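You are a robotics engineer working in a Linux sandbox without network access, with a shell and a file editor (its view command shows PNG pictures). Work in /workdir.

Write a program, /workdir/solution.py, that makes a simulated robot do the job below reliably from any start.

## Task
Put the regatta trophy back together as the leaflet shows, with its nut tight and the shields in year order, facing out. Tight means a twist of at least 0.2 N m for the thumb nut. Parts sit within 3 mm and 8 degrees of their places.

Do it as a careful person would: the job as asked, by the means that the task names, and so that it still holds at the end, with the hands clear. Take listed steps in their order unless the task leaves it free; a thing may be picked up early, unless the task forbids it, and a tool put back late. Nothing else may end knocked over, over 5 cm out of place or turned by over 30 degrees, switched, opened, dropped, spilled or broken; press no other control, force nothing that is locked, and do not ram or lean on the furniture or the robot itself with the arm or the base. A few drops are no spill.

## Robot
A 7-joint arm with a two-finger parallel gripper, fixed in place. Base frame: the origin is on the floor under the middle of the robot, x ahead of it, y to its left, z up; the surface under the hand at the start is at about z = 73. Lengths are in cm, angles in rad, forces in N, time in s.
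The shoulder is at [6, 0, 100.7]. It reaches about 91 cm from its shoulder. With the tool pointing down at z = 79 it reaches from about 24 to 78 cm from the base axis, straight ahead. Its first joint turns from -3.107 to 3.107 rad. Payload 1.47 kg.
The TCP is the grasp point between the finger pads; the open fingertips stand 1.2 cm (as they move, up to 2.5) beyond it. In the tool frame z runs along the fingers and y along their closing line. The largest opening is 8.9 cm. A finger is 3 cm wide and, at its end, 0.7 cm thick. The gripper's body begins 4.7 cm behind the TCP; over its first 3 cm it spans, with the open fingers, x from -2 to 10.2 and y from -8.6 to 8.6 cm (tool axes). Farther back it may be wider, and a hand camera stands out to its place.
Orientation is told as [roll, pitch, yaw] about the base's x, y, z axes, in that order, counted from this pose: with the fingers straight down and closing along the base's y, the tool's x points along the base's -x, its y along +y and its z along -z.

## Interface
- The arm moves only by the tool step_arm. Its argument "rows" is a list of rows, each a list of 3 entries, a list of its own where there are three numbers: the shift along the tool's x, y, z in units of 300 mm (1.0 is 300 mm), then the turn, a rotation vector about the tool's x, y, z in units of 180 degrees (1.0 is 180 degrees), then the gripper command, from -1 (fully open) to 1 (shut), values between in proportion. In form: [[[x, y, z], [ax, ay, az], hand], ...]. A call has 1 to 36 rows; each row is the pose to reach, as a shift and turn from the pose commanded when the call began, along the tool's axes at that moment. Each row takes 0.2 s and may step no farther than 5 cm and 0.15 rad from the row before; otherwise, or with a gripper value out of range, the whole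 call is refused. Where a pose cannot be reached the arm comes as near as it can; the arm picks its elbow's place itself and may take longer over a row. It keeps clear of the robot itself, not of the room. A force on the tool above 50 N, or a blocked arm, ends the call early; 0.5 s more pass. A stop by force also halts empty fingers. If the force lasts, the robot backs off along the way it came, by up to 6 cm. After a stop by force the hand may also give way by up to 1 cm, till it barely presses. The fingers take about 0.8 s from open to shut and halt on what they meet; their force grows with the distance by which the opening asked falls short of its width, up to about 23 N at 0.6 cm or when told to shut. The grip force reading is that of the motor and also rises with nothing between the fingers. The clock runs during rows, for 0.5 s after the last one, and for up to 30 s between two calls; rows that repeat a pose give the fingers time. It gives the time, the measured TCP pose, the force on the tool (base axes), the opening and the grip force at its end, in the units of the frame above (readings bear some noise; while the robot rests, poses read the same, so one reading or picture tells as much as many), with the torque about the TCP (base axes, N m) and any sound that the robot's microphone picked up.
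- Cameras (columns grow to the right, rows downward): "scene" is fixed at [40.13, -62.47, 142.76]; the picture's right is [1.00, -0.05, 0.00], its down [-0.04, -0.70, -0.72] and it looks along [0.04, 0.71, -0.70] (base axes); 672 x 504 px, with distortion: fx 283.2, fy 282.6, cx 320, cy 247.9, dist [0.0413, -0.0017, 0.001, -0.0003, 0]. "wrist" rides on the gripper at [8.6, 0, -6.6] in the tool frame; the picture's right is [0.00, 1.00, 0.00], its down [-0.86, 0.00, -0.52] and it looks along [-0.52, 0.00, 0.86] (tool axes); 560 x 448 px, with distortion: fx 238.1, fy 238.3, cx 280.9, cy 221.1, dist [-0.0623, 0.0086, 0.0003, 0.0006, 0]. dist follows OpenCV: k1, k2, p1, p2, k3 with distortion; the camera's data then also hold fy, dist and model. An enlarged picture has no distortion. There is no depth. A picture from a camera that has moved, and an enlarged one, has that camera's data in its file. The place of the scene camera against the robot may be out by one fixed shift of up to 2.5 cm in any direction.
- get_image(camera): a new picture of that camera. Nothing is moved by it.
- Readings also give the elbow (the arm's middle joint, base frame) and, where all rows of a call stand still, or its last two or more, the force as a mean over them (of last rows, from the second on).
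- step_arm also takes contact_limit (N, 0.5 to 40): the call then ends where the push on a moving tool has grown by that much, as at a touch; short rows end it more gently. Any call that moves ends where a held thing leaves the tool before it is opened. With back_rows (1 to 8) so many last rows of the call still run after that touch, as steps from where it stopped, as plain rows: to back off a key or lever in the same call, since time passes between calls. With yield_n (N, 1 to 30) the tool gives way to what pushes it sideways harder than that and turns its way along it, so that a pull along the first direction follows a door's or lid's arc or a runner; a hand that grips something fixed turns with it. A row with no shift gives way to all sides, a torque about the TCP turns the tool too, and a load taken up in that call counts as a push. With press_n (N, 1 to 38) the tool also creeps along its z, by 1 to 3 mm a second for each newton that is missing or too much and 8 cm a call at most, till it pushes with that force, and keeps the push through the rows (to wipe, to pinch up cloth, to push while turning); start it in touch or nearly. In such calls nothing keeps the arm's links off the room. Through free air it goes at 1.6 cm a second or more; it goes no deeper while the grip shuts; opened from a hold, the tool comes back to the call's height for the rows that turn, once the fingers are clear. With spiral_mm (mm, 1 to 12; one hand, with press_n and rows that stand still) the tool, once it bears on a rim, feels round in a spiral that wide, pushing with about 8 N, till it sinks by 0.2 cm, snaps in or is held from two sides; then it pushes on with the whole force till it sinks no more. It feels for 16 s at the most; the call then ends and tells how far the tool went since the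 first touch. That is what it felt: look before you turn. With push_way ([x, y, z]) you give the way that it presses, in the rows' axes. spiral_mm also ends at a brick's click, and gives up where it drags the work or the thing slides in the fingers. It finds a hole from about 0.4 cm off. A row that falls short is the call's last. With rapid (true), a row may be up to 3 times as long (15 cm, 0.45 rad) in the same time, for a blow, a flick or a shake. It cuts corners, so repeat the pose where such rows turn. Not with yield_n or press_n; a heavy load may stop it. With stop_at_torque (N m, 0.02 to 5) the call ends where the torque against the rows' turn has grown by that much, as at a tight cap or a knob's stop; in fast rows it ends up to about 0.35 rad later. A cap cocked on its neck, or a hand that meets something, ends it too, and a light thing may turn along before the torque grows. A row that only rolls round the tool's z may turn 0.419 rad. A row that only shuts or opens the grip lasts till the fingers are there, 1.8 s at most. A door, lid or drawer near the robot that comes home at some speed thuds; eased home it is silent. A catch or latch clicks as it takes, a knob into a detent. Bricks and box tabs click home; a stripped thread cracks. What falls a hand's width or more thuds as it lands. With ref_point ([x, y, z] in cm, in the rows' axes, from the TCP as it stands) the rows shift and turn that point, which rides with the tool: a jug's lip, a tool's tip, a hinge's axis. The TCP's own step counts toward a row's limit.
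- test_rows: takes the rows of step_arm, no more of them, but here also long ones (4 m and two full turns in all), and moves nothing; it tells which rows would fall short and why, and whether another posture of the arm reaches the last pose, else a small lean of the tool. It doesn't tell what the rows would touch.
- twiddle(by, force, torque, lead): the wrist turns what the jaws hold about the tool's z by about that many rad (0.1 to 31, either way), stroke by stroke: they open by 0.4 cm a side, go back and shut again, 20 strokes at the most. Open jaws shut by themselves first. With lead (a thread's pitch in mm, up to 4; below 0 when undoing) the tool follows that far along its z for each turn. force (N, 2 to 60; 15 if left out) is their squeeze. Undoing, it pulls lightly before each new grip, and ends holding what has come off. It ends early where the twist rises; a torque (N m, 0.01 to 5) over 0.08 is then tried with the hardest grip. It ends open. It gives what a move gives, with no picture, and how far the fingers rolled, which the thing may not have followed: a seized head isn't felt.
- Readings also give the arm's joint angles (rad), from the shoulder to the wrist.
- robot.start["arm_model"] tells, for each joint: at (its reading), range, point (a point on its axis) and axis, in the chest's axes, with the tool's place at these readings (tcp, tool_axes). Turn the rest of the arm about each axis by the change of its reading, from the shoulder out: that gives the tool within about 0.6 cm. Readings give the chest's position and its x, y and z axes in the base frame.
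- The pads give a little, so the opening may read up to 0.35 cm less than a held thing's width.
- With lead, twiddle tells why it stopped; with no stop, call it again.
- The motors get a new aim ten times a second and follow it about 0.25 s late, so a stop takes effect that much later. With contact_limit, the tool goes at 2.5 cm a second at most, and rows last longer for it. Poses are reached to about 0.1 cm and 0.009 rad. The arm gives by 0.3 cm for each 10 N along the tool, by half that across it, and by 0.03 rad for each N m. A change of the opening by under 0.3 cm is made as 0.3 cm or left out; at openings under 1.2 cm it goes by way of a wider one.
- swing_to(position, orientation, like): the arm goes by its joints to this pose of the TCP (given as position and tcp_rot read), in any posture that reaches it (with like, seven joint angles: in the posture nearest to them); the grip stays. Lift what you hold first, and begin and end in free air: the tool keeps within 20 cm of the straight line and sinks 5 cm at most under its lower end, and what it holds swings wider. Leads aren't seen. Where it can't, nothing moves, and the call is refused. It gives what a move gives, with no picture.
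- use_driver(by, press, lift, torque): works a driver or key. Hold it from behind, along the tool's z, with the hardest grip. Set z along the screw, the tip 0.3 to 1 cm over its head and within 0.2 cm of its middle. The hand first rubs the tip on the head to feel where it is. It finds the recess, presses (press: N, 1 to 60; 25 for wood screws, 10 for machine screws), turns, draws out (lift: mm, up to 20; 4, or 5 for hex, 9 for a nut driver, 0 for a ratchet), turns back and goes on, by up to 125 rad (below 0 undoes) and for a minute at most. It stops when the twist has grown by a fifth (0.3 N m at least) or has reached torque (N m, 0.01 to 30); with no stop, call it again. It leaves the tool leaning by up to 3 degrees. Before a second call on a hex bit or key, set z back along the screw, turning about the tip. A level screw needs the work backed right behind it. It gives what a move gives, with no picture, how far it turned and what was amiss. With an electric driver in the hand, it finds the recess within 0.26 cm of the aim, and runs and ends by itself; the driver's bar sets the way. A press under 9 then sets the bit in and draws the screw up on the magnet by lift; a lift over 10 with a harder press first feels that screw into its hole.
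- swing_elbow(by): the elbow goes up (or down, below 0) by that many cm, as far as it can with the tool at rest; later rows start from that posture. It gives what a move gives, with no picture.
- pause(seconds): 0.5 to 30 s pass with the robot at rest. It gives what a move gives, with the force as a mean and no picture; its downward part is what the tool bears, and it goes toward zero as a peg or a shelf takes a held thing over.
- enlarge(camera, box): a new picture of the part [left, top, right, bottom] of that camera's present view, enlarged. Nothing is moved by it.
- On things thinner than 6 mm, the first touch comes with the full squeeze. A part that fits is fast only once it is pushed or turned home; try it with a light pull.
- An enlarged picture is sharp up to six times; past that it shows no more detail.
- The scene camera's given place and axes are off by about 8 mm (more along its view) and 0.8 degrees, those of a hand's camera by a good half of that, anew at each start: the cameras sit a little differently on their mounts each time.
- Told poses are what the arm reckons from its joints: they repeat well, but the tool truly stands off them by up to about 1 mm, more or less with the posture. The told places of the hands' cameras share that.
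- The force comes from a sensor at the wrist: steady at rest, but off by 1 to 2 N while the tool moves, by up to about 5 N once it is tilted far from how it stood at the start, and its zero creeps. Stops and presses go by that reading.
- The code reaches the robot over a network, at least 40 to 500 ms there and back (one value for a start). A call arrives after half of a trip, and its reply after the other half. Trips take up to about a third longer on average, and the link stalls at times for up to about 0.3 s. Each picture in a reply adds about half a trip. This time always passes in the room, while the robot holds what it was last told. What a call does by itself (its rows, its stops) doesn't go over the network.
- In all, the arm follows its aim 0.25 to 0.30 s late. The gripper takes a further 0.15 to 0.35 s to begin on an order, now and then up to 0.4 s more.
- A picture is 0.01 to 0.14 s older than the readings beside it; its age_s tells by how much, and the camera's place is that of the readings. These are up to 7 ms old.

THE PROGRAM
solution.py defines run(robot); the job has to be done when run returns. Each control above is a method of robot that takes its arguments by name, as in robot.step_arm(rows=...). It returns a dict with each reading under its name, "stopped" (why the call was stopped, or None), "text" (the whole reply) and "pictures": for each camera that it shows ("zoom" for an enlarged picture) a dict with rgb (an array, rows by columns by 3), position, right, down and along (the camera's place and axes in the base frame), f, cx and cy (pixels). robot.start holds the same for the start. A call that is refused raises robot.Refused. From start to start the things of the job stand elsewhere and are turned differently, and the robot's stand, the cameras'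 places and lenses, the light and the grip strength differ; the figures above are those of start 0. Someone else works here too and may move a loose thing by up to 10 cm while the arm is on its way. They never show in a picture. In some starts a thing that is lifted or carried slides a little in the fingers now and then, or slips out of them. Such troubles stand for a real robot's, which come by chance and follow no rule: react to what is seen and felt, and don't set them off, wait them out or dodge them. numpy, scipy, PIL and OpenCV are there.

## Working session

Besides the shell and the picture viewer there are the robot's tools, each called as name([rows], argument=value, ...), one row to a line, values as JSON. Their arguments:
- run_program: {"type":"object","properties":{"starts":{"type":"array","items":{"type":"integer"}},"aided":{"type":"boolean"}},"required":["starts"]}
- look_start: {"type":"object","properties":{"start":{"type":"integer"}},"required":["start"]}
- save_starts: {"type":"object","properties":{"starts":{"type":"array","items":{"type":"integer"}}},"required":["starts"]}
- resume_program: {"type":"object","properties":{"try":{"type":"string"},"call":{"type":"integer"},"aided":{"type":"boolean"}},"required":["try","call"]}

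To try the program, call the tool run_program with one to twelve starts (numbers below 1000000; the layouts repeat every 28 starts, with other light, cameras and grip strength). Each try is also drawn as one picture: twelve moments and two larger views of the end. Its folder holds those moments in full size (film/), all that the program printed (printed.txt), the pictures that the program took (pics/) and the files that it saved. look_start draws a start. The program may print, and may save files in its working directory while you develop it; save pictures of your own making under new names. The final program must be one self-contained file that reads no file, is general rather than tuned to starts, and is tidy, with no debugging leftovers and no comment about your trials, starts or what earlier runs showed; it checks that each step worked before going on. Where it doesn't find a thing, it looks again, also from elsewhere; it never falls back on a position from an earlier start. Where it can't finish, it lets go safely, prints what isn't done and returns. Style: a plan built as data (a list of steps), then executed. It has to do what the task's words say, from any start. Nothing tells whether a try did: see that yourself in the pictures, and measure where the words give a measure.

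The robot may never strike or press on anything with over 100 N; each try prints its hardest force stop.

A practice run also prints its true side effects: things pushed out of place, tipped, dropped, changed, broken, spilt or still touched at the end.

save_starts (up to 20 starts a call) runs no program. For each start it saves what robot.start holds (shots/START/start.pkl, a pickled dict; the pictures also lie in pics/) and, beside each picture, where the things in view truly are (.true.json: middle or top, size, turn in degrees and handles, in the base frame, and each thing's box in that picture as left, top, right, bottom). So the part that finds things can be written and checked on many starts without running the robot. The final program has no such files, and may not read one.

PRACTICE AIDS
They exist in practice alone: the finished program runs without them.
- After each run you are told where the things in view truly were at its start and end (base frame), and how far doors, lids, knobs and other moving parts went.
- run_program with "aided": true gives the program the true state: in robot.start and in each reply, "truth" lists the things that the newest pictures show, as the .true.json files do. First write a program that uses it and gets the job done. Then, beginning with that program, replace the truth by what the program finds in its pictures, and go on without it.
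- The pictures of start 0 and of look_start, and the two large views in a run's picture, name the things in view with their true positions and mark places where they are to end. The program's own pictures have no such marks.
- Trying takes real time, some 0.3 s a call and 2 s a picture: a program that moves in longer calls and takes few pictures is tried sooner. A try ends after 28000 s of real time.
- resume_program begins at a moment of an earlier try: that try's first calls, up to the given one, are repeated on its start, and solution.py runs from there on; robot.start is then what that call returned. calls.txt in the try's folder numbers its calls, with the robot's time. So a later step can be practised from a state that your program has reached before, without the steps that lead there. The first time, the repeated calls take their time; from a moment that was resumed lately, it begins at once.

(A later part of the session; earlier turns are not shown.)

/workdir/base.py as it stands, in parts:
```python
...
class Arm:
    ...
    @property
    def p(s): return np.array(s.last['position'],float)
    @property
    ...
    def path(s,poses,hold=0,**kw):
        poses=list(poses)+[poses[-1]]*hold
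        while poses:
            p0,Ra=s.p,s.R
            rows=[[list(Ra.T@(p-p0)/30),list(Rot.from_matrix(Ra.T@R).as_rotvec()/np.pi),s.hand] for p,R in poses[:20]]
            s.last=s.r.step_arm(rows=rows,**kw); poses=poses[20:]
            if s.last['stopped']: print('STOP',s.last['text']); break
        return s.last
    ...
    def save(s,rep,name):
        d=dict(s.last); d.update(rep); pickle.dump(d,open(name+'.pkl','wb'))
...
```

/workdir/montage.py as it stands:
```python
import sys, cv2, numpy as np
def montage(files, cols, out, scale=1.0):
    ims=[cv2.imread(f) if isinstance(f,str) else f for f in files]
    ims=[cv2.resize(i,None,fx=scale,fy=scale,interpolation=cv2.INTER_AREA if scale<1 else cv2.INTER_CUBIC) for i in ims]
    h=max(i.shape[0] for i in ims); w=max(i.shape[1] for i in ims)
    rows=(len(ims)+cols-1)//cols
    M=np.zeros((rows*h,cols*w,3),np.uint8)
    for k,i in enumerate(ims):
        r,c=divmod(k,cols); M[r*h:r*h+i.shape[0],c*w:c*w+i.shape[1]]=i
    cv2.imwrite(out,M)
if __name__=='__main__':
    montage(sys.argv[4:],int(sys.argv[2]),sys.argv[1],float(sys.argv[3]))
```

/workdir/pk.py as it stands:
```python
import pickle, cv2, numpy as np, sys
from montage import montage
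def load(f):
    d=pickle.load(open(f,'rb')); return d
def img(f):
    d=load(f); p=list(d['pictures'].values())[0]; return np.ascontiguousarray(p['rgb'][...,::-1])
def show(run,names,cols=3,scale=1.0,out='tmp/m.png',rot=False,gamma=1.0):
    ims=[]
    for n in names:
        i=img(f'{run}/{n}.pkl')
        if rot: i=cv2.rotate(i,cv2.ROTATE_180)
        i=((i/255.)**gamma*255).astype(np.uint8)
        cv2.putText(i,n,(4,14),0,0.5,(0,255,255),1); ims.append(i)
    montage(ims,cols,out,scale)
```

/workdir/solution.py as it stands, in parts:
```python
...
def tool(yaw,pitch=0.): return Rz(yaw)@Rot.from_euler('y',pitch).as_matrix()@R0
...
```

```bash
cd /workdir; python3 -c "
from pk import *
import os
S=[1,2,4,8,10,11,17,23]
show('runs',[f'006_start{s}/strip' for s in S],cols=4,scale=0.8,rot=True,gamma=0.8)
show('runs',[f'006_start{s}/leaf' for s in S if os.path.exists(f'runs/006_start{s}/leaf.pkl')][:6],out='tmp/m2.png',rot=True,gamma=0.8,scale=1.1)
"
```

```text
(no output)
```

View /workdir/tmp/m.png

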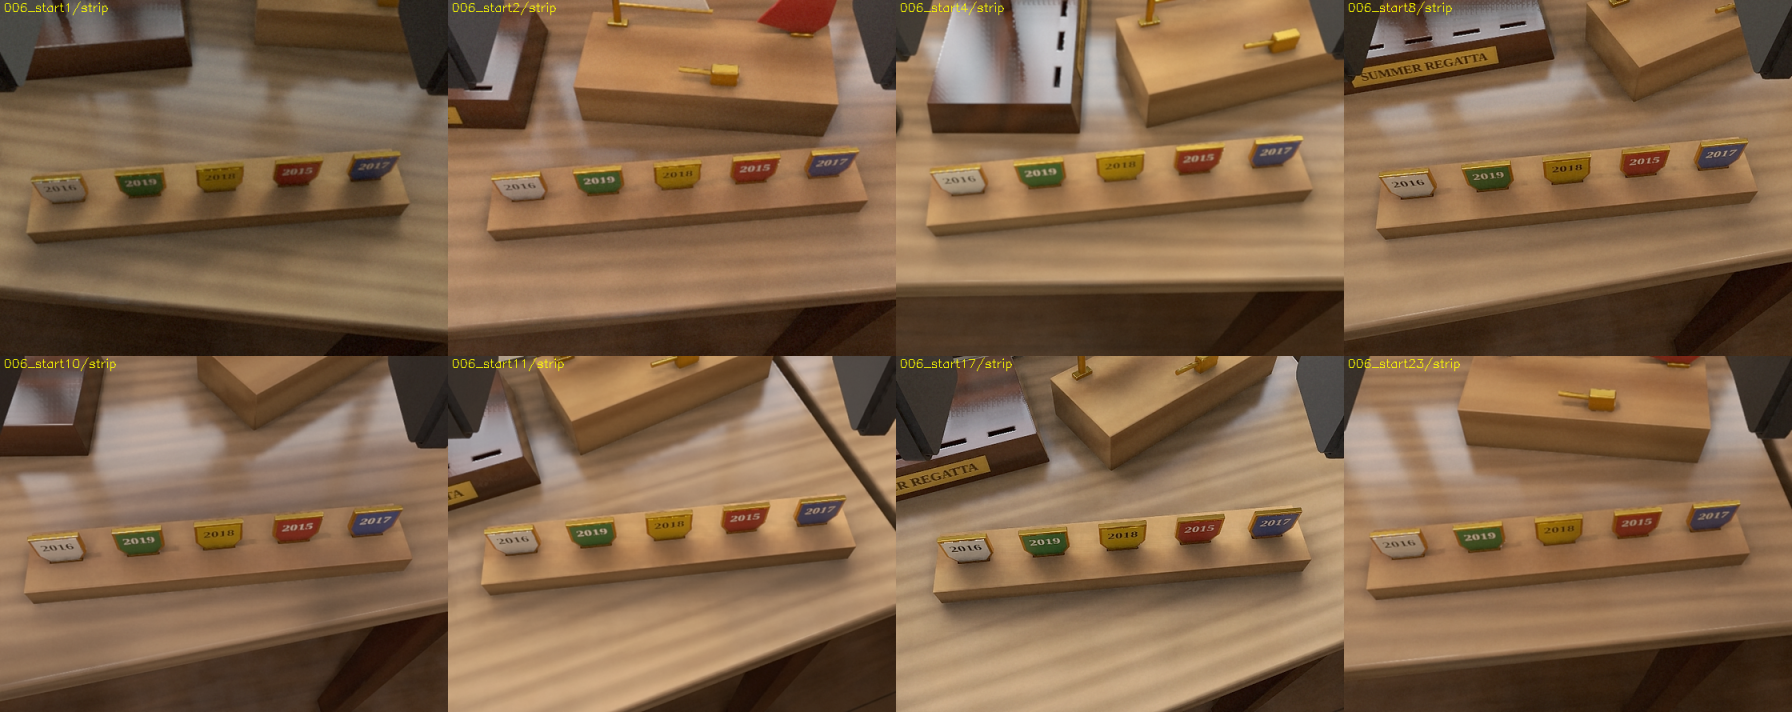

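View /workdir/tmp/m2.png

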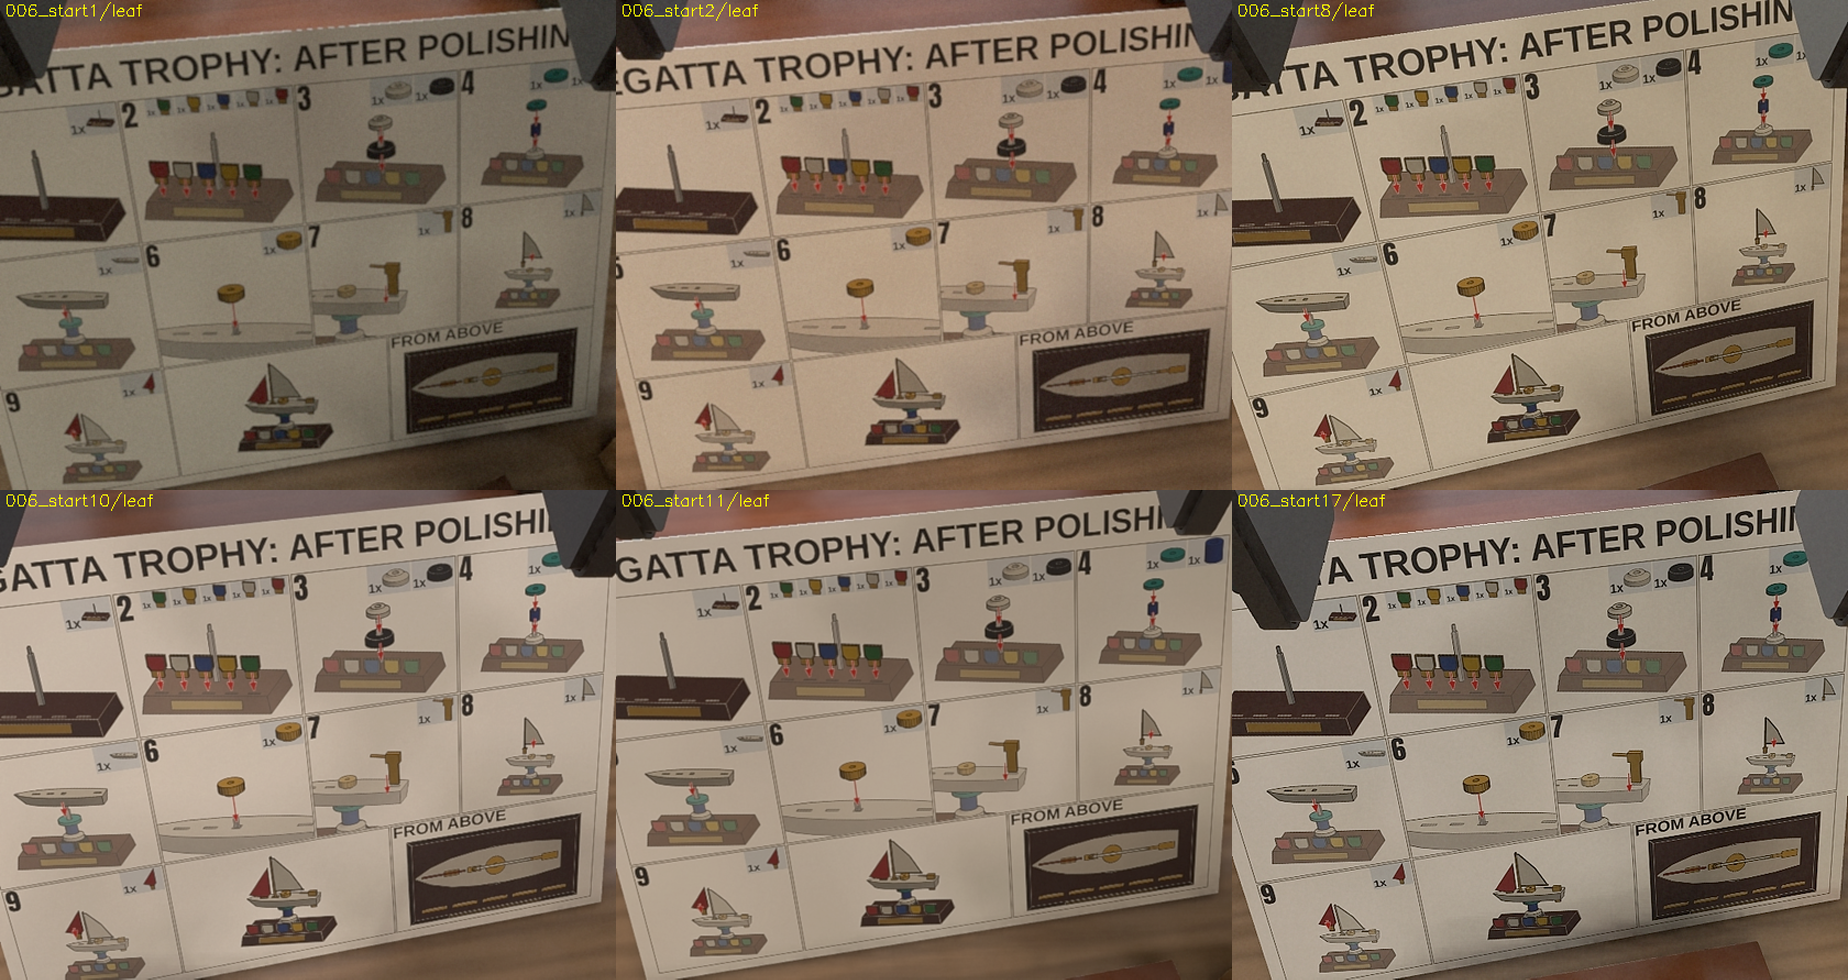

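```bash
cd /workdir; cat > meas.py <<'E'
import numpy as np, cv2, pickle
from scipy.spatial.transform import Rotation as Rot
from scipy.optimize import least_squares
def pic(f):
    d=pickle.load(open(f,'rb')); return list(d['pictures'].values())[0]
def cam(p,m=np.zeros(6)):
    R=np.array([p['right'],p['down'],p['along']]); u,_,v=np.linalg.svd(R); R=u@v
    return p['position']+R.T@m[:3], Rot.from_rotvec(m[3:]).as_matrix().T@R
def proj(p,X,m=np.zeros(6)):
    C,R=cam(p,m); q=(np.atleast_2d(X)-C)@R.T
    return q[:,:2]/q[:,2:]*p['f']+[p['cx'],p['cy']]
def ray(p,uv,m=np.zeros(6)):
    C,R=cam(p,m); uv=np.atleast_2d(uv).astype(float)
    return C,np.c_[(uv-[p['cx'],p['cy']])/p['f'],np.ones(len(uv))]@R
def onplane(p,uv,P0,n,m=np.zeros(6)):
    C,d=ray(p,uv,m); n=np.array(n,float); return C+d*(((np.array(P0)-C)@n)/(d@n))[:,None]
def ortho(p,P0,ex,ey,xr,yr,res,m=np.zeros(6),grid=1.0,gamma=0.8):
    xs=np.arange(xr[0],xr[1],res); ys=np.arange(yr[1],yr[0],-res)
    X=np.array(P0)+xs[None,:,None]*np.array(ex)+ys[:,None,None]*np.array(ey)
    uv=proj(p,X.reshape(-1,3),m).reshape(len(ys),len(xs),2).astype(np.float32)
    o=cv2.remap(np.ascontiguousarray(p['rgb'][...,::-1]),uv[...,0],uv[...,1],cv2.INTER_CUBIC)
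    o=((o/255.)**gamma*255).astype(np.uint8)
    if grid:
        g=o.copy()
        for x in np.arange(np.ceil(xr[0]/grid)*grid,xr[1],grid):
            i=int(round((x-xr[0])/res)); cv2.line(g,(i,0),(i,o.shape[0]),(255,255,0),1); cv2.putText(o,f'{x:g}',(i+2,12),0,0.4,(0,255,0),1)
        for y in np.arange(np.ceil(yr[0]/grid)*grid,yr[1],grid):
            i=int(round((yr[1]-y)/res)); cv2.line(g,(0,i),(o.shape[1],i),(255,255,0),1); cv2.putText(o,f'{y:g}',(2,i-2),0,0.4,(0,255,0),1)
        o=cv2.addWeighted(o,0.75,g,0.25,0)
    return o
E
python3 - <<'E'
from meas import *
r='runs/005_start0/'
W,H=559,444
def un(x,y,col,row): return (W-(x-560*col),H-(y-445*row))
pt=pic(r+'plinth_t.pkl'); pf=pic(r+'plinth_f.pkl'); rt=pic(r+'rod_t.pkl'); rf=pic(r+'rod_f.pkl'); sf=pic(r+'strip_f.pkl'); sb=pic(r+'strip_b.pkl')
# plinth frame: x to the right seen from front, y to back
a=np.radians(-39); 
def W3(P,x): 
    c,s=np.cos(x[2]),np.sin(x[2]); P=np.array(P,float); return np.array([x[0]+c*P[0]-s*P[1],x[1]+s*P[0]+c*P[1],73+P[2]])
def res(x):
    m=x[3:9]; h,tx,ty,sy,sp=x[9:14]
    obs=[]
    for i,(u,v) in enumerate([(1005,131),(925.5,131),(845,131),(765,131),(685,131)]): obs.append((pt,un(u,v,1,0),(sp*(i-2),sy,h)))
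    for i,(u,v) in enumerate([(1250,1277),(1344,1254),(1432,1232),(1514,1212),(1590,1193)]): obs.append((pf,un(u,v,2,2),(sp*(i-2),sy,h)))
    obs+= [(pt,un(848,228,1,0),(0,0,14.5)),(pf,un(1399,980,2,2),(0,0,14.5)),(pf,un(1404,1157,2,2),(0,0,h))]
    obs+= [(pf,un(1192,1136,2,2),(-tx,ty,h)),(pf,un(1552,1068,2,2),(tx,ty,h)),(pf,un(1648,1198,2,2),(tx,-ty,h)),(pf,un(1655,1248,2,2),(11.8,-6.3,0))]
    obs+= [(pt,un(1078,337,1,0),(-11.8,6.3,0)),(pt,un(616,337,1,0),(11.8,6.3,0)),(pt,un(1057,108,1,0),(-tx,-ty,h))][2:]
    out=[proj(p,W3(P,x),m)[0]-uv for p,uv,P in obs]
    return np.r_[np.ravel(out),m[:3]/0.5,m[3:]/0.008,(x[0]-42.7)/0.05,(x[1]-42.8)/0.05]
s=least_squares(res,np.r_[42.7,42.8,a,np.zeros(6),3.4,11,5.5,-4.2,4.0],loss='soft_l1')
np.set_printoptions(precision=3,suppress=True); print(s.x,np.degrees(s.x[2])); print(s.fun)
m=s.x[3:9]; a=s.x[2]; ex=[np.cos(a),np.sin(a),0]; ey=[-np.sin(a),np.cos(a),0]
o=ortho(pt,[s.x[0],s.x[1],73+s.x[9]],ex,ey,(-13,13),(-7.5,7.5),0.02,m)
o2=ortho(rf,[s.x[0],s.x[1],73],[np.cos(np.radians(-55)),np.sin(np.radians(-55)),0],[0,0,1],(-2,2),(10,15),0.007,m,0.5)
cv2.imwrite('tmp/m.png',np.hstack([o[:714],o2[:714]]))
np.save('tmp/m0.npy',s.x)
E
```

```text
[42.803 42.87  -0.683  0.228  0.529  0.869  0.018  0.004  0.001  3.236
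 11.198  5.567 -4.478  4.214] -39.144946334026464
[-0.772  0.227  0.202  0.123 -0.003  0.02   0.113 -0.084  0.05  -0.186
  0.03  -0.551  0.459 -0.192  1.164 -0.4    1.536 -0.022  1.04   0.074
  0.138 17.489 -3.496 -4.522 -3.247 -7.259 -0.207  1.048  0.67   2.222
 -0.612  0.847 -0.694  0.453  0.013 -2.35   0.456  1.057  1.738  2.202
  0.544  0.127  2.051  1.39 ]
```

View /workdir/tmp/m.png

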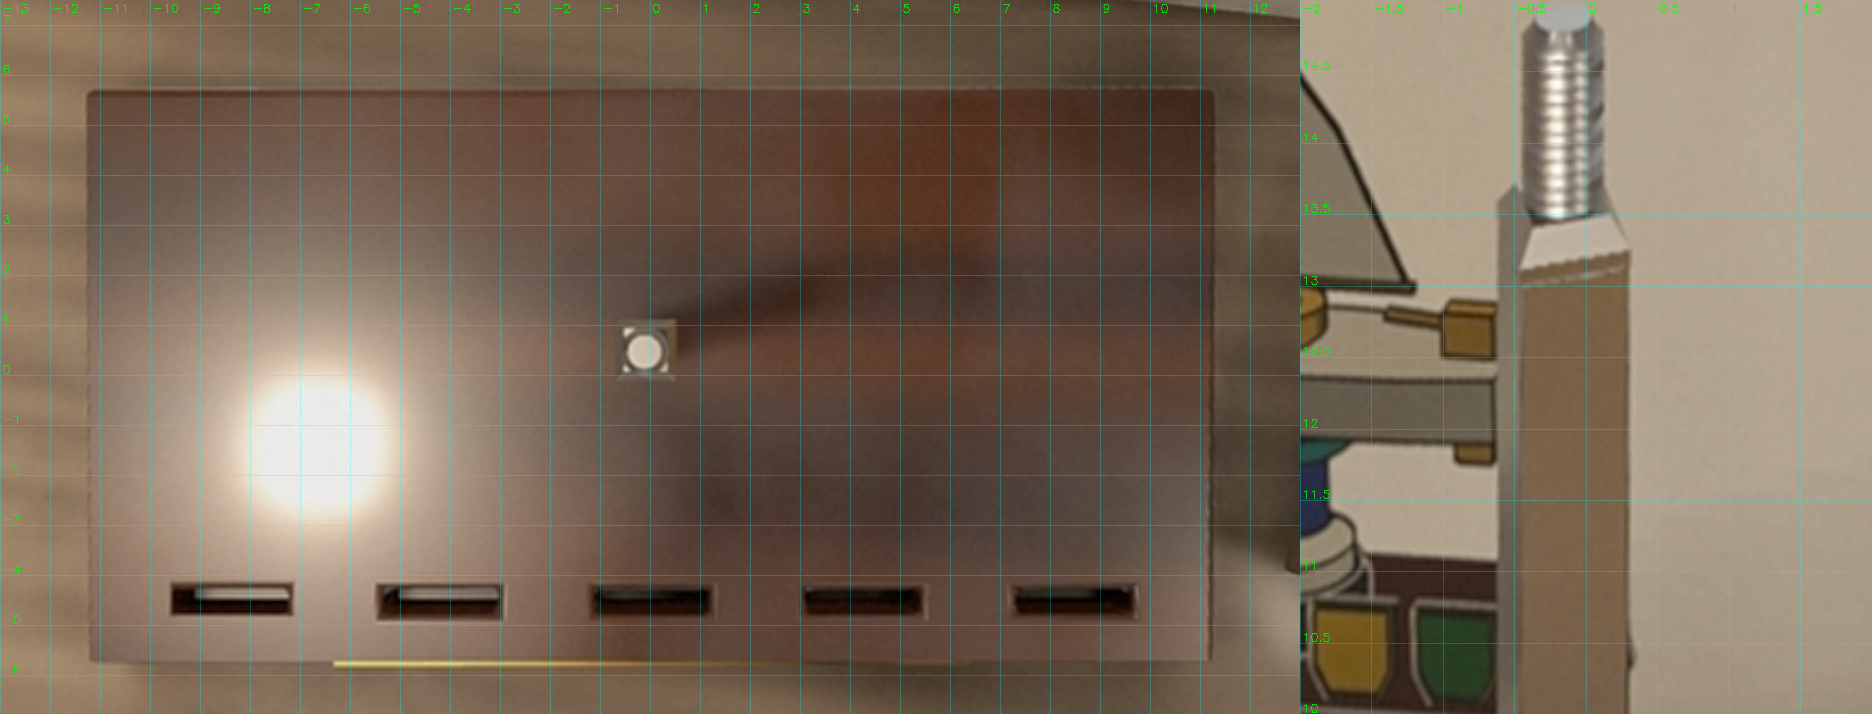

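```bash
cd /workdir; mkdir -p src; cat > src/a_head.py <<'E'
"""Puts the regatta trophy back together, step by step as its leaflet shows.

Lengths are in cm, angles in rad, forces in N.  A pose is a 4 x 4 matrix.
"""
import cv2
import numpy as np
from scipy.optimize import least_squares
from scipy.spatial import ConvexHull
from scipy.spatial.transform import Rotation

TABLE = 73.0
UP = np.array([0.0, 0.0, 1.0])


class Trouble(Exception):
    """Something did not go as planned."""


# ---------------------------------------------------------------- poses

def pose(position=(0, 0, 0), turn=(0, 0, 0)):
    """The pose with this position and this rotation vector."""
    T = np.eye(4)
    T[:3, :3] = cv2.Rodrigues(np.array(turn, float))[0]
    T[:3, 3] = position
    return T


def upright(x, y, z, yaw=0.0):
    return pose((x, y, z), (0, 0, yaw))


def inverse(T):
    out = np.eye(4)
    out[:3, :3] = T[:3, :3].T
    out[:3, 3] = -T[:3, :3].T @ T[:3, 3]
    return out


def apply(T, points):
    return np.asarray(points, float) @ T[:3, :3].T + T[:3, 3]


def turn_of(T):
    return Rotation.from_matrix(T[:3, :3]).as_rotvec()


def yaw_of(T):
    return float(np.arctan2(-T[0, 1], T[1, 1]))


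def raised(T, height):
    return pose((0, 0, height)) @ T


def wrap(angle):
    return (angle + np.pi) % (2 * np.pi) - np.pi


def unit(v):
    return v / np.maximum(np.linalg.norm(v, axis=-1, keepdims=True), 1e-12)


def gap_between(A, B):
    """Distance and angle from one pose to another."""
    D = inverse(A) @ B
    return float(np.linalg.norm(D[:3, 3])), float(np.linalg.norm(turn_of(D)))


DOWNWARD = pose(turn=(0, np.pi, 0))


def tool_pose(position, yaw, lean=0.0):
    """The tool pointing down; a lean above 0 lifts the side that bears the camera."""
    return upright(*position, yaw) @ pose(turn=(0, lean, 0)) @ DOWNWARD

E
cat > src/b_arm.py <<'E'

# ---------------------------------------------------------------- the arm

class Linkage:
    """Forward and inverse kinematics from the robot's own description."""

    def __init__(self, start):
        model = start["arm_model"]
        chest = np.array(start["chest position"], float)
        self.rest = np.array(model["at"])
        self.limits = np.array(model["range"])
        self.points = np.array(model["point"]) + chest
        self.axes = unit(np.array(model["axis"]))
        self.tool = np.eye(4)
        self.tool[:3, :3] = Rotation.from_matrix(np.array(model["tool_axes"]).T).as_matrix()
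        self.tool[:3, 3] = np.array(model["tcp"]) + chest
        self.shoulder = self.points[0]

    def forward(self, angles):
        """The tool's pose, and a point and the direction of each joint's axis."""
        R, t = np.eye(3), np.zeros(3)
        points, axes = np.empty((7, 3)), np.empty((7, 3))
        for i, change in enumerate(angles - self.rest):
            points[i], axes[i] = R @ self.points[i] + t, R @ self.axes[i]
            step = cv2.Rodrigues(axes[i] * change)[0]
            R, t = step @ R, step @ (t - points[i]) + points[i]
        T = np.eye(4)
        T[:3, :3], T[:3, 3] = R, t
        return T @ self.tool, points, axes

    def bearing(self, position):
        return float(np.arctan2(position[1] - self.shoulder[1], position[0] - self.shoulder[0]))

    def radius(self, position):
        return float(np.hypot(*(position[:2] - self.shoulder[:2])))

    def solve(self, T, swivel=0.0, near=None):
        """Joint angles for a pose, elbow up, with the third joint at swivel; or None."""
        if near is None:
            wrist = T[:3, 3] - 24 * T[:3, 2]
            heading = self.bearing(wrist)
            stretch = np.clip((self.radius(wrist) - 42) / 30, -0.6, 0.9)
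            near = [heading - swivel, 0.7 * stretch, swivel, 2.1 - 1.4 * stretch, 0, 1.2,
                    wrap(heading - yaw_of(T) - np.pi)]
        angles = np.array(near, float)
        angles[2] = swivel
        free = [0, 1, 3, 4, 5, 6]
        for _ in range(30):
            now, points, axes = self.forward(angles)
            miss = np.r_[(T[:3, 3] - now[:3, 3]) / 30, cv2.Rodrigues(T[:3, :3] @ now[:3, :3].T)[0].ravel()]
            if np.linalg.norm(miss) < 1e-3:
                angles[6] = wrap(angles[6])
                return angles
            J = np.c_[np.cross(axes, now[:3, 3] - points) / 30, axes].T[:, free]
            step = np.linalg.solve(J.T @ J + 1e-4 * np.eye(6), J.T @ miss)
            angles[free] += step * min(1.0, 0.5 / np.abs(step).max())
        return None

    def ease(self, angles):
        """How far a posture stays from the joints' ends, full stretch and a straight wrist."""
        if angles is None:
            return -1.0
        room = np.minimum(angles - self.limits[:, 0], self.limits[:, 1] - angles)
        return float(min(room.min(), angles[3] - 0.35, angles[5] - 0.1))

E
cat > dev_arm.py <<'E'

import pickle
MOUNT=np.eye(4); MOUNT[:3,3]=[8.6,0,-6.6]; _a=unit(np.array([-0.5164,0,0.8563])); MOUNT[:3,:3]=np.array([[0,1,0],[-_a[2],0,_a[0]],_a]).T
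def look_pose(target,dist,yaw,lean,up=0.2):
    T=tool_pose((0,0,0),yaw,lean); c=T@MOUNT
    d=c[:3,:3]@np.array([0,-np.sin(up),np.cos(up)])
    T[:3,3]=np.array(target)-dist*d-c[:3,3]
    return T
class Dev:
    def __init__(s,robot):
        s.r=robot; s.last=robot.start; s.hand=-1.; s.k=Linkage(robot.start) if 'arm_model' in robot.start else None; s.T={}; s.take(robot.start)
    def take(s,rep):
        cur={}
        for t in rep.get('truth') or []: cur.setdefault(t['name'],[]).append(t)
        s.T.update(cur)
    @property
    def pose(s):
        T=np.eye(4); T[:3,:3]=Rotation.from_euler('xyz',s.last['tcp_rot']).as_matrix(); T=T@DOWNWARD; T[:3,3]=s.last['position']; return T
    def path(s,poses,hold=0,**kw):
        poses=list(poses)+[poses[-1]]*hold
        while poses:
            A=inverse(s.pose)
            rows=[[list((A@T)[:3,3]/30),list(turn_of(A@T)/np.pi),s.hand] for T in poses[:20]]
            s.last=s.r.step_arm(rows=rows,**kw); poses=poses[20:]
            if s.last['stopped']: print('STOP',s.last['stopped']); break
        return s.last
    def line(s,T,hand=None,step=4.2,hold=0,**kw):
        if hand is not None: s.hand=hand
        A=s.pose; d,a=gap_between(A,T); n=max(1,int(np.ceil(max(d/step,a/0.13))))
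        D=inverse(A)@T
        r=s.path([A@pose(D[:3,3]*k/n,turn_of(D)*k/n) for k in range(1,n+1)],hold,**kw)
        d,a=gap_between(s.pose,T)
        if (d>0.3 or a>0.02) and not r['stopped']: print('short',d,a,r['text'])
        return r
    def swing(s,T):
        q=s.k.solve(T)
        if s.k.ease(q)<0.03: print('no ik',T[:3,3],q); return False
        try: s.last=s.r.swing_to(position=list(T[:3,3]),orientation=list(Rotation.from_matrix((T@DOWNWARD)[:3,:3]).as_euler('xyz')),like=list(q))
        except s.r.Refused as e: print('refused',e); return False
        return True
    def travel(s,T,z=104):
        if s.k.ease(s.k.solve(T))<0.05: print('no ik',T[:3,3]); return False
        if s.pose[2,3]<z-0.5: s.line(raised(s.pose,z-s.pose[2,3]))
        if not s.swing(raised(T,max(0,z-T[2,3]))): return False
        s.line(T,hold=2); return True
    def save(s,rep,name):
        s.take(rep); d=dict(s.last); d.update(rep); pickle.dump(d,open(name+'.pkl','wb'))
    def pic(s,name,cam='wrist'):
        rep=s.r.get_image(camera=cam); s.save(rep,name); return rep
    def zoom(s,name,box,cam='wrist'):
        rep=s.r.enlarge(camera=cam,box=[int(b) for b in box]); s.save(rep,name); return rep
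    def zoom_at(s,name,X,half,cam='wrist'):
        p=s.r.start['pictures'][cam]; H,W=p['rgb'].shape[:2]
        q=apply(inverse(s.pose@MOUNT),X) if cam=='wrist' else np.array([p['right'],p['down'],p['along']])@(np.array(X)-p['position'])
        x=q[:2]/q[2]; r2=x@x; u,v=x*(1+p['dist'][0]*r2+p['dist'][1]*r2*r2)*p['f']+[p['cx'],p['cy']]
        w=max(W/12,p['f']*half/q[2]); w=min(w,W/2); h=w*H/W
        u=np.clip(u,w,W-w); v=np.clip(v,h,H-h)
        return s.zoom(name,[u-w,v-h,u+w,v+h],cam)
    def truth(s,n,i=0):
        t=s.T[n][i]; return upright(*t['centre'],np.radians(t['yaw']))
E
cat src/a_head.py src/b_arm.py dev_arm.py > solution.py; cat >> solution.py <<'E'
def run(robot):
    a=Dev(robot)
    P=a.truth('trophy plinth'); y0=yaw_of(P); c=P[:3,3]
    a.line(raised(a.pose,4))
    i=0
    for yaw,lean,dist in [(0.3,0.2,30),(0.9,0,28),(1.9,0.3,28),(2.5,-0.1,30),(3.1,0.3,26),(3.9,0,28),(4.7,0.2,32),(4.7,-0.2,28),(5.5,0.35,26),(6.0,-0.2,28)]:
        T=look_pose(c-[0,0,3],dist,y0+yaw,lean)
        if not a.travel(T): continue
        print(i,np.round(a.k.solve(T),2),a.last['joint angles'],np.round(gap_between(a.pose,T),4),a.last['clock'])
        a.zoom_at(f'p{i}',c-[0,0,3],14)
        a.zoom_at(f'r{i}',c+[0,0,6.5],2)
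        a.zoom_at(f's{i}',apply(P,[0,-4.5,-3.8]),6)
        i+=1
    sc=robot.start['pictures']['scene']
    print(sc['position'],sc['along'])
    X=np.array([33,33,100.])
    ya=np.arctan2(*(X-sc['position'])[1::-1])
    for j,(yaw,hand) in enumerate([(ya+np.pi/2,-1),(ya-np.pi/2,1),(ya,-1),(ya,0),(ya,1),(ya+np.pi,0.8)]):
        T=tool_pose(X,yaw,0)
        if not a.travel(T): continue
        a.line(T,hand=hand,hold=7); print(hand,a.last['width'],a.last['grip_force'])
        a.zoom_at(f'g{j}',X+[0,0,6],15,'scene')
        a.zoom(f'gw{j}',[140,200,420,424])
E
python3 -c "
import pickle,time
exec(open('solution.py').read())
d=pickle.load(open('shots/24/start.pkl','rb')); k=Linkage(d)
print(k.forward(np.array(d['joint angles']))[0], d['position'])
t=time.time()
for r in (25,30,40,50,60,70,75,78,80): 
    q=k.solve(tool_pose((r,0,79),2.0)); print(r,None if q is None else np.round(q,2),k.ease(q))
print(time.time()-t)
"
```

```text
[[-9.99999938e-01  3.49996676e-04 -4.59573185e-05  1.23048231e+01]
 [ 3.50010465e-04  9.99999894e-01 -3.00363853e-04  4.72984121e+01]
 [ 4.58521873e-05 -3.00379920e-04 -9.99999954e-01  1.01630667e+02]
 [ 0.00000000e+00  0.00000000e+00  0.00000000e+00  1.00000000e+00]] [12.29, 47.31, 101.65]
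25 [-0.   -0.73  0.    3.22  0.    0.66  1.14] -0.055988055362054645
30 [-0.   -0.43  0.    3.05  0.    0.52  1.14] 0.11107181414732636
40 [-0.   -0.06  0.    2.71 -0.    0.49  1.14] 0.3891485155059494
50 [-0.    0.21  0.    2.36 -0.    0.57  1.14] 0.47375120710748486
60 [-0.    0.47  0.    1.95 -0.    0.72  1.14] 0.6178351863745646
70 [-0.    0.78  0.    1.43 -0.    0.93  1.14] 0.8315585038862142
75 [-0.    0.99  0.    1.05 -0.    1.1   1.14] 0.7032672363637115
78 [-0.    1.23  0.    0.62 -0.    1.29  1.14] 0.27446789809689476
80 None -1.0
0.013927936553955078
```

run_program(starts=[24], aided=true)

```text
start 24: the program ran to its end; ended at 96 s after 90 calls; force stops 0; side effects: none; picture: runs/007_start24/film.png
truly, at the start (base frame, cm): trophy plinth middle [32.3, 47.9, 80.2], turned -47.0 degrees; round tier middle [13.2, 61.5, 73.9], turned 83.0 degrees; bell foot middle [5.9, 72.7, 73.8], turned -71.0 degrees; column middle [9.8, 34.5, 74.3], turned -8.0 degrees; sea disc middle [0.3, 63.5, 73.6], turned 71.0 degrees; boat hull middle [10.5, 46.4, 74.3], turned -52.0 degrees; mainsail middle [47.3, 30.4, 83.0], turned -72.0 degrees; jib sail middle [50.8, 19.9, 81.3], turned -72.0 degrees; rudder middle [43.0, 24.4, 76.2], turned -72.0 degrees; year shield middle [33.7, 13.5, 76.0], turned -50.0 degrees; year shield middle [22.8, 26.3, 76.0], turned -50.0 degrees; year shield middle [37.3, 9.2, 76.0], turned -50.0 degrees; year shield middle [30.1, 17.8, 76.0], turned -50.0 degrees; year shield middle [26.5, 22.0, 76.0], turned -50.0 degrees; thumb nut middle [19.3, 74.8, 73.7], turned -139.0 degrees; leaflet middle [44.4, 62.0, 86.3], turned -45.0 degrees
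truly, at the end (base frame, cm): trophy plinth middle [32.3, 47.9, 80.2], turned -47.0 degrees; round tier middle [13.2, 61.5, 73.9], turned 83.0 degrees; bell foot middle [5.9, 72.7, 73.8], turned -71.0 degrees; column middle [9.8, 34.5, 74.3], turned -8.0 degrees; sea disc middle [0.3, 63.5, 73.6], turned 71.0 degrees; boat hull middle [10.5, 46.4, 74.3], turned -52.0 degrees; mainsail middle [47.3, 30.4, 83.0], turned -72.0 degrees; jib sail middle [50.8, 19.9, 81.3], turned -72.0 degrees; rudder middle [43.0, 24.4, 76.2], turned -72.0 degrees; year shield middle [22.8, 26.3, 76.0], turned -50.0 degrees; year shield middle [37.3, 9.2, 76.0], turned -50.0 degrees; year shield middle [30.1, 17.8, 76.0], turned -50.0 degrees; year shield middle [26.5, 22.0, 76.0], turned -50.0 degrees; thumb nut middle [19.3, 74.8, 73.7], turned -139.0 degrees; sail block middle [45.8, 25.5, 75.2], turned -72.0 degrees; shield strip middle [30.1, 17.8, 74.0], turned -50.0 degrees
0 [ 0.94  0.26  0.    1.66  0.21  1.25 -1.75] [0.906, 0.258, 0.033, 1.663, 0.201, 1.248, -1.745] [0.1263 0.0048] 5.4
1 [ 1.08  0.24  0.    1.73 -0.    1.17 -2.14] [1.026, 0.237, 0.063, 1.735, -0.021, 1.168, -2.131] [0.0455 0.0064] 11.4
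no ik [34.69154848 52.3718281  96.32782357]
2 [1.   0.09 0.   1.9  0.07 1.07 2.43] [1.091, 0.087, -0.091, 1.904, 0.077, 1.073, 2.431] [0.0351 0.0035] 20.5
3 [ 1.26  0.47  0.    1.47 -0.26  1.37  2.19] [1.234, 0.473, 0.03, 1.468, -0.276, 1.372, 2.204] [0.0768 0.0026] 25.2
4 [ 1.06  0.27  0.    1.7  -0.    1.18  1.12] [1.002, 0.267, 0.061, 1.695, -0.019, 1.18, 1.131] [0.0121 0.0021] 30.7
5 [ 1.11  0.01  0.    1.96 -0.09  0.98  0.42] [0.969, 0.012, 0.143, 1.965, -0.087, 0.979, 0.415] [0.0402 0.0024] 35.4
6 [1.02 0.62 0.   1.16 0.06 1.56 0.28] [1.002, 0.62, 0.031, 1.159, 0.038, 1.56, 0.283] [0.153  0.0061] 40.4
7 [ 0.96 -0.07  0.    2.3   0.32  0.64 -0.81] [0.942, -0.068, 0.017, 2.3, 0.328, 0.635, -0.815] [0.1034 0.0048] 46.0
8 [ 1.2   0.47  0.    1.4  -0.15  1.41 -0.81] [1.173, 0.476, 0.035, 1.393, -0.168, 1.412, -0.787] [0.036  0.0086] 51.2
[ 38.72  48.94 126.1 ] [-0.3608 -0.2992 -0.8834]
-1 8.88 0.1
1 0.0 23.0
-1 8.88 0.0
0 4.48 0.0
1 0.0 19.6
0.8 0.99 0.1
```

```bash
cd /workdir; python3 -c "
from pk import *
r='runs/007_start24'
show(r,[f'g{i}' for i in range(6)],gamma=0.6,scale=0.9)
show(r,[f'gw{i}' for i in (2,3,4,5)]+['p0','p2','r0','r2','r5','s0','s2','s5'],cols=4,out='tmp/m2.png',gamma=0.7,scale=0.8)
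"
```

```text
(no output)
```

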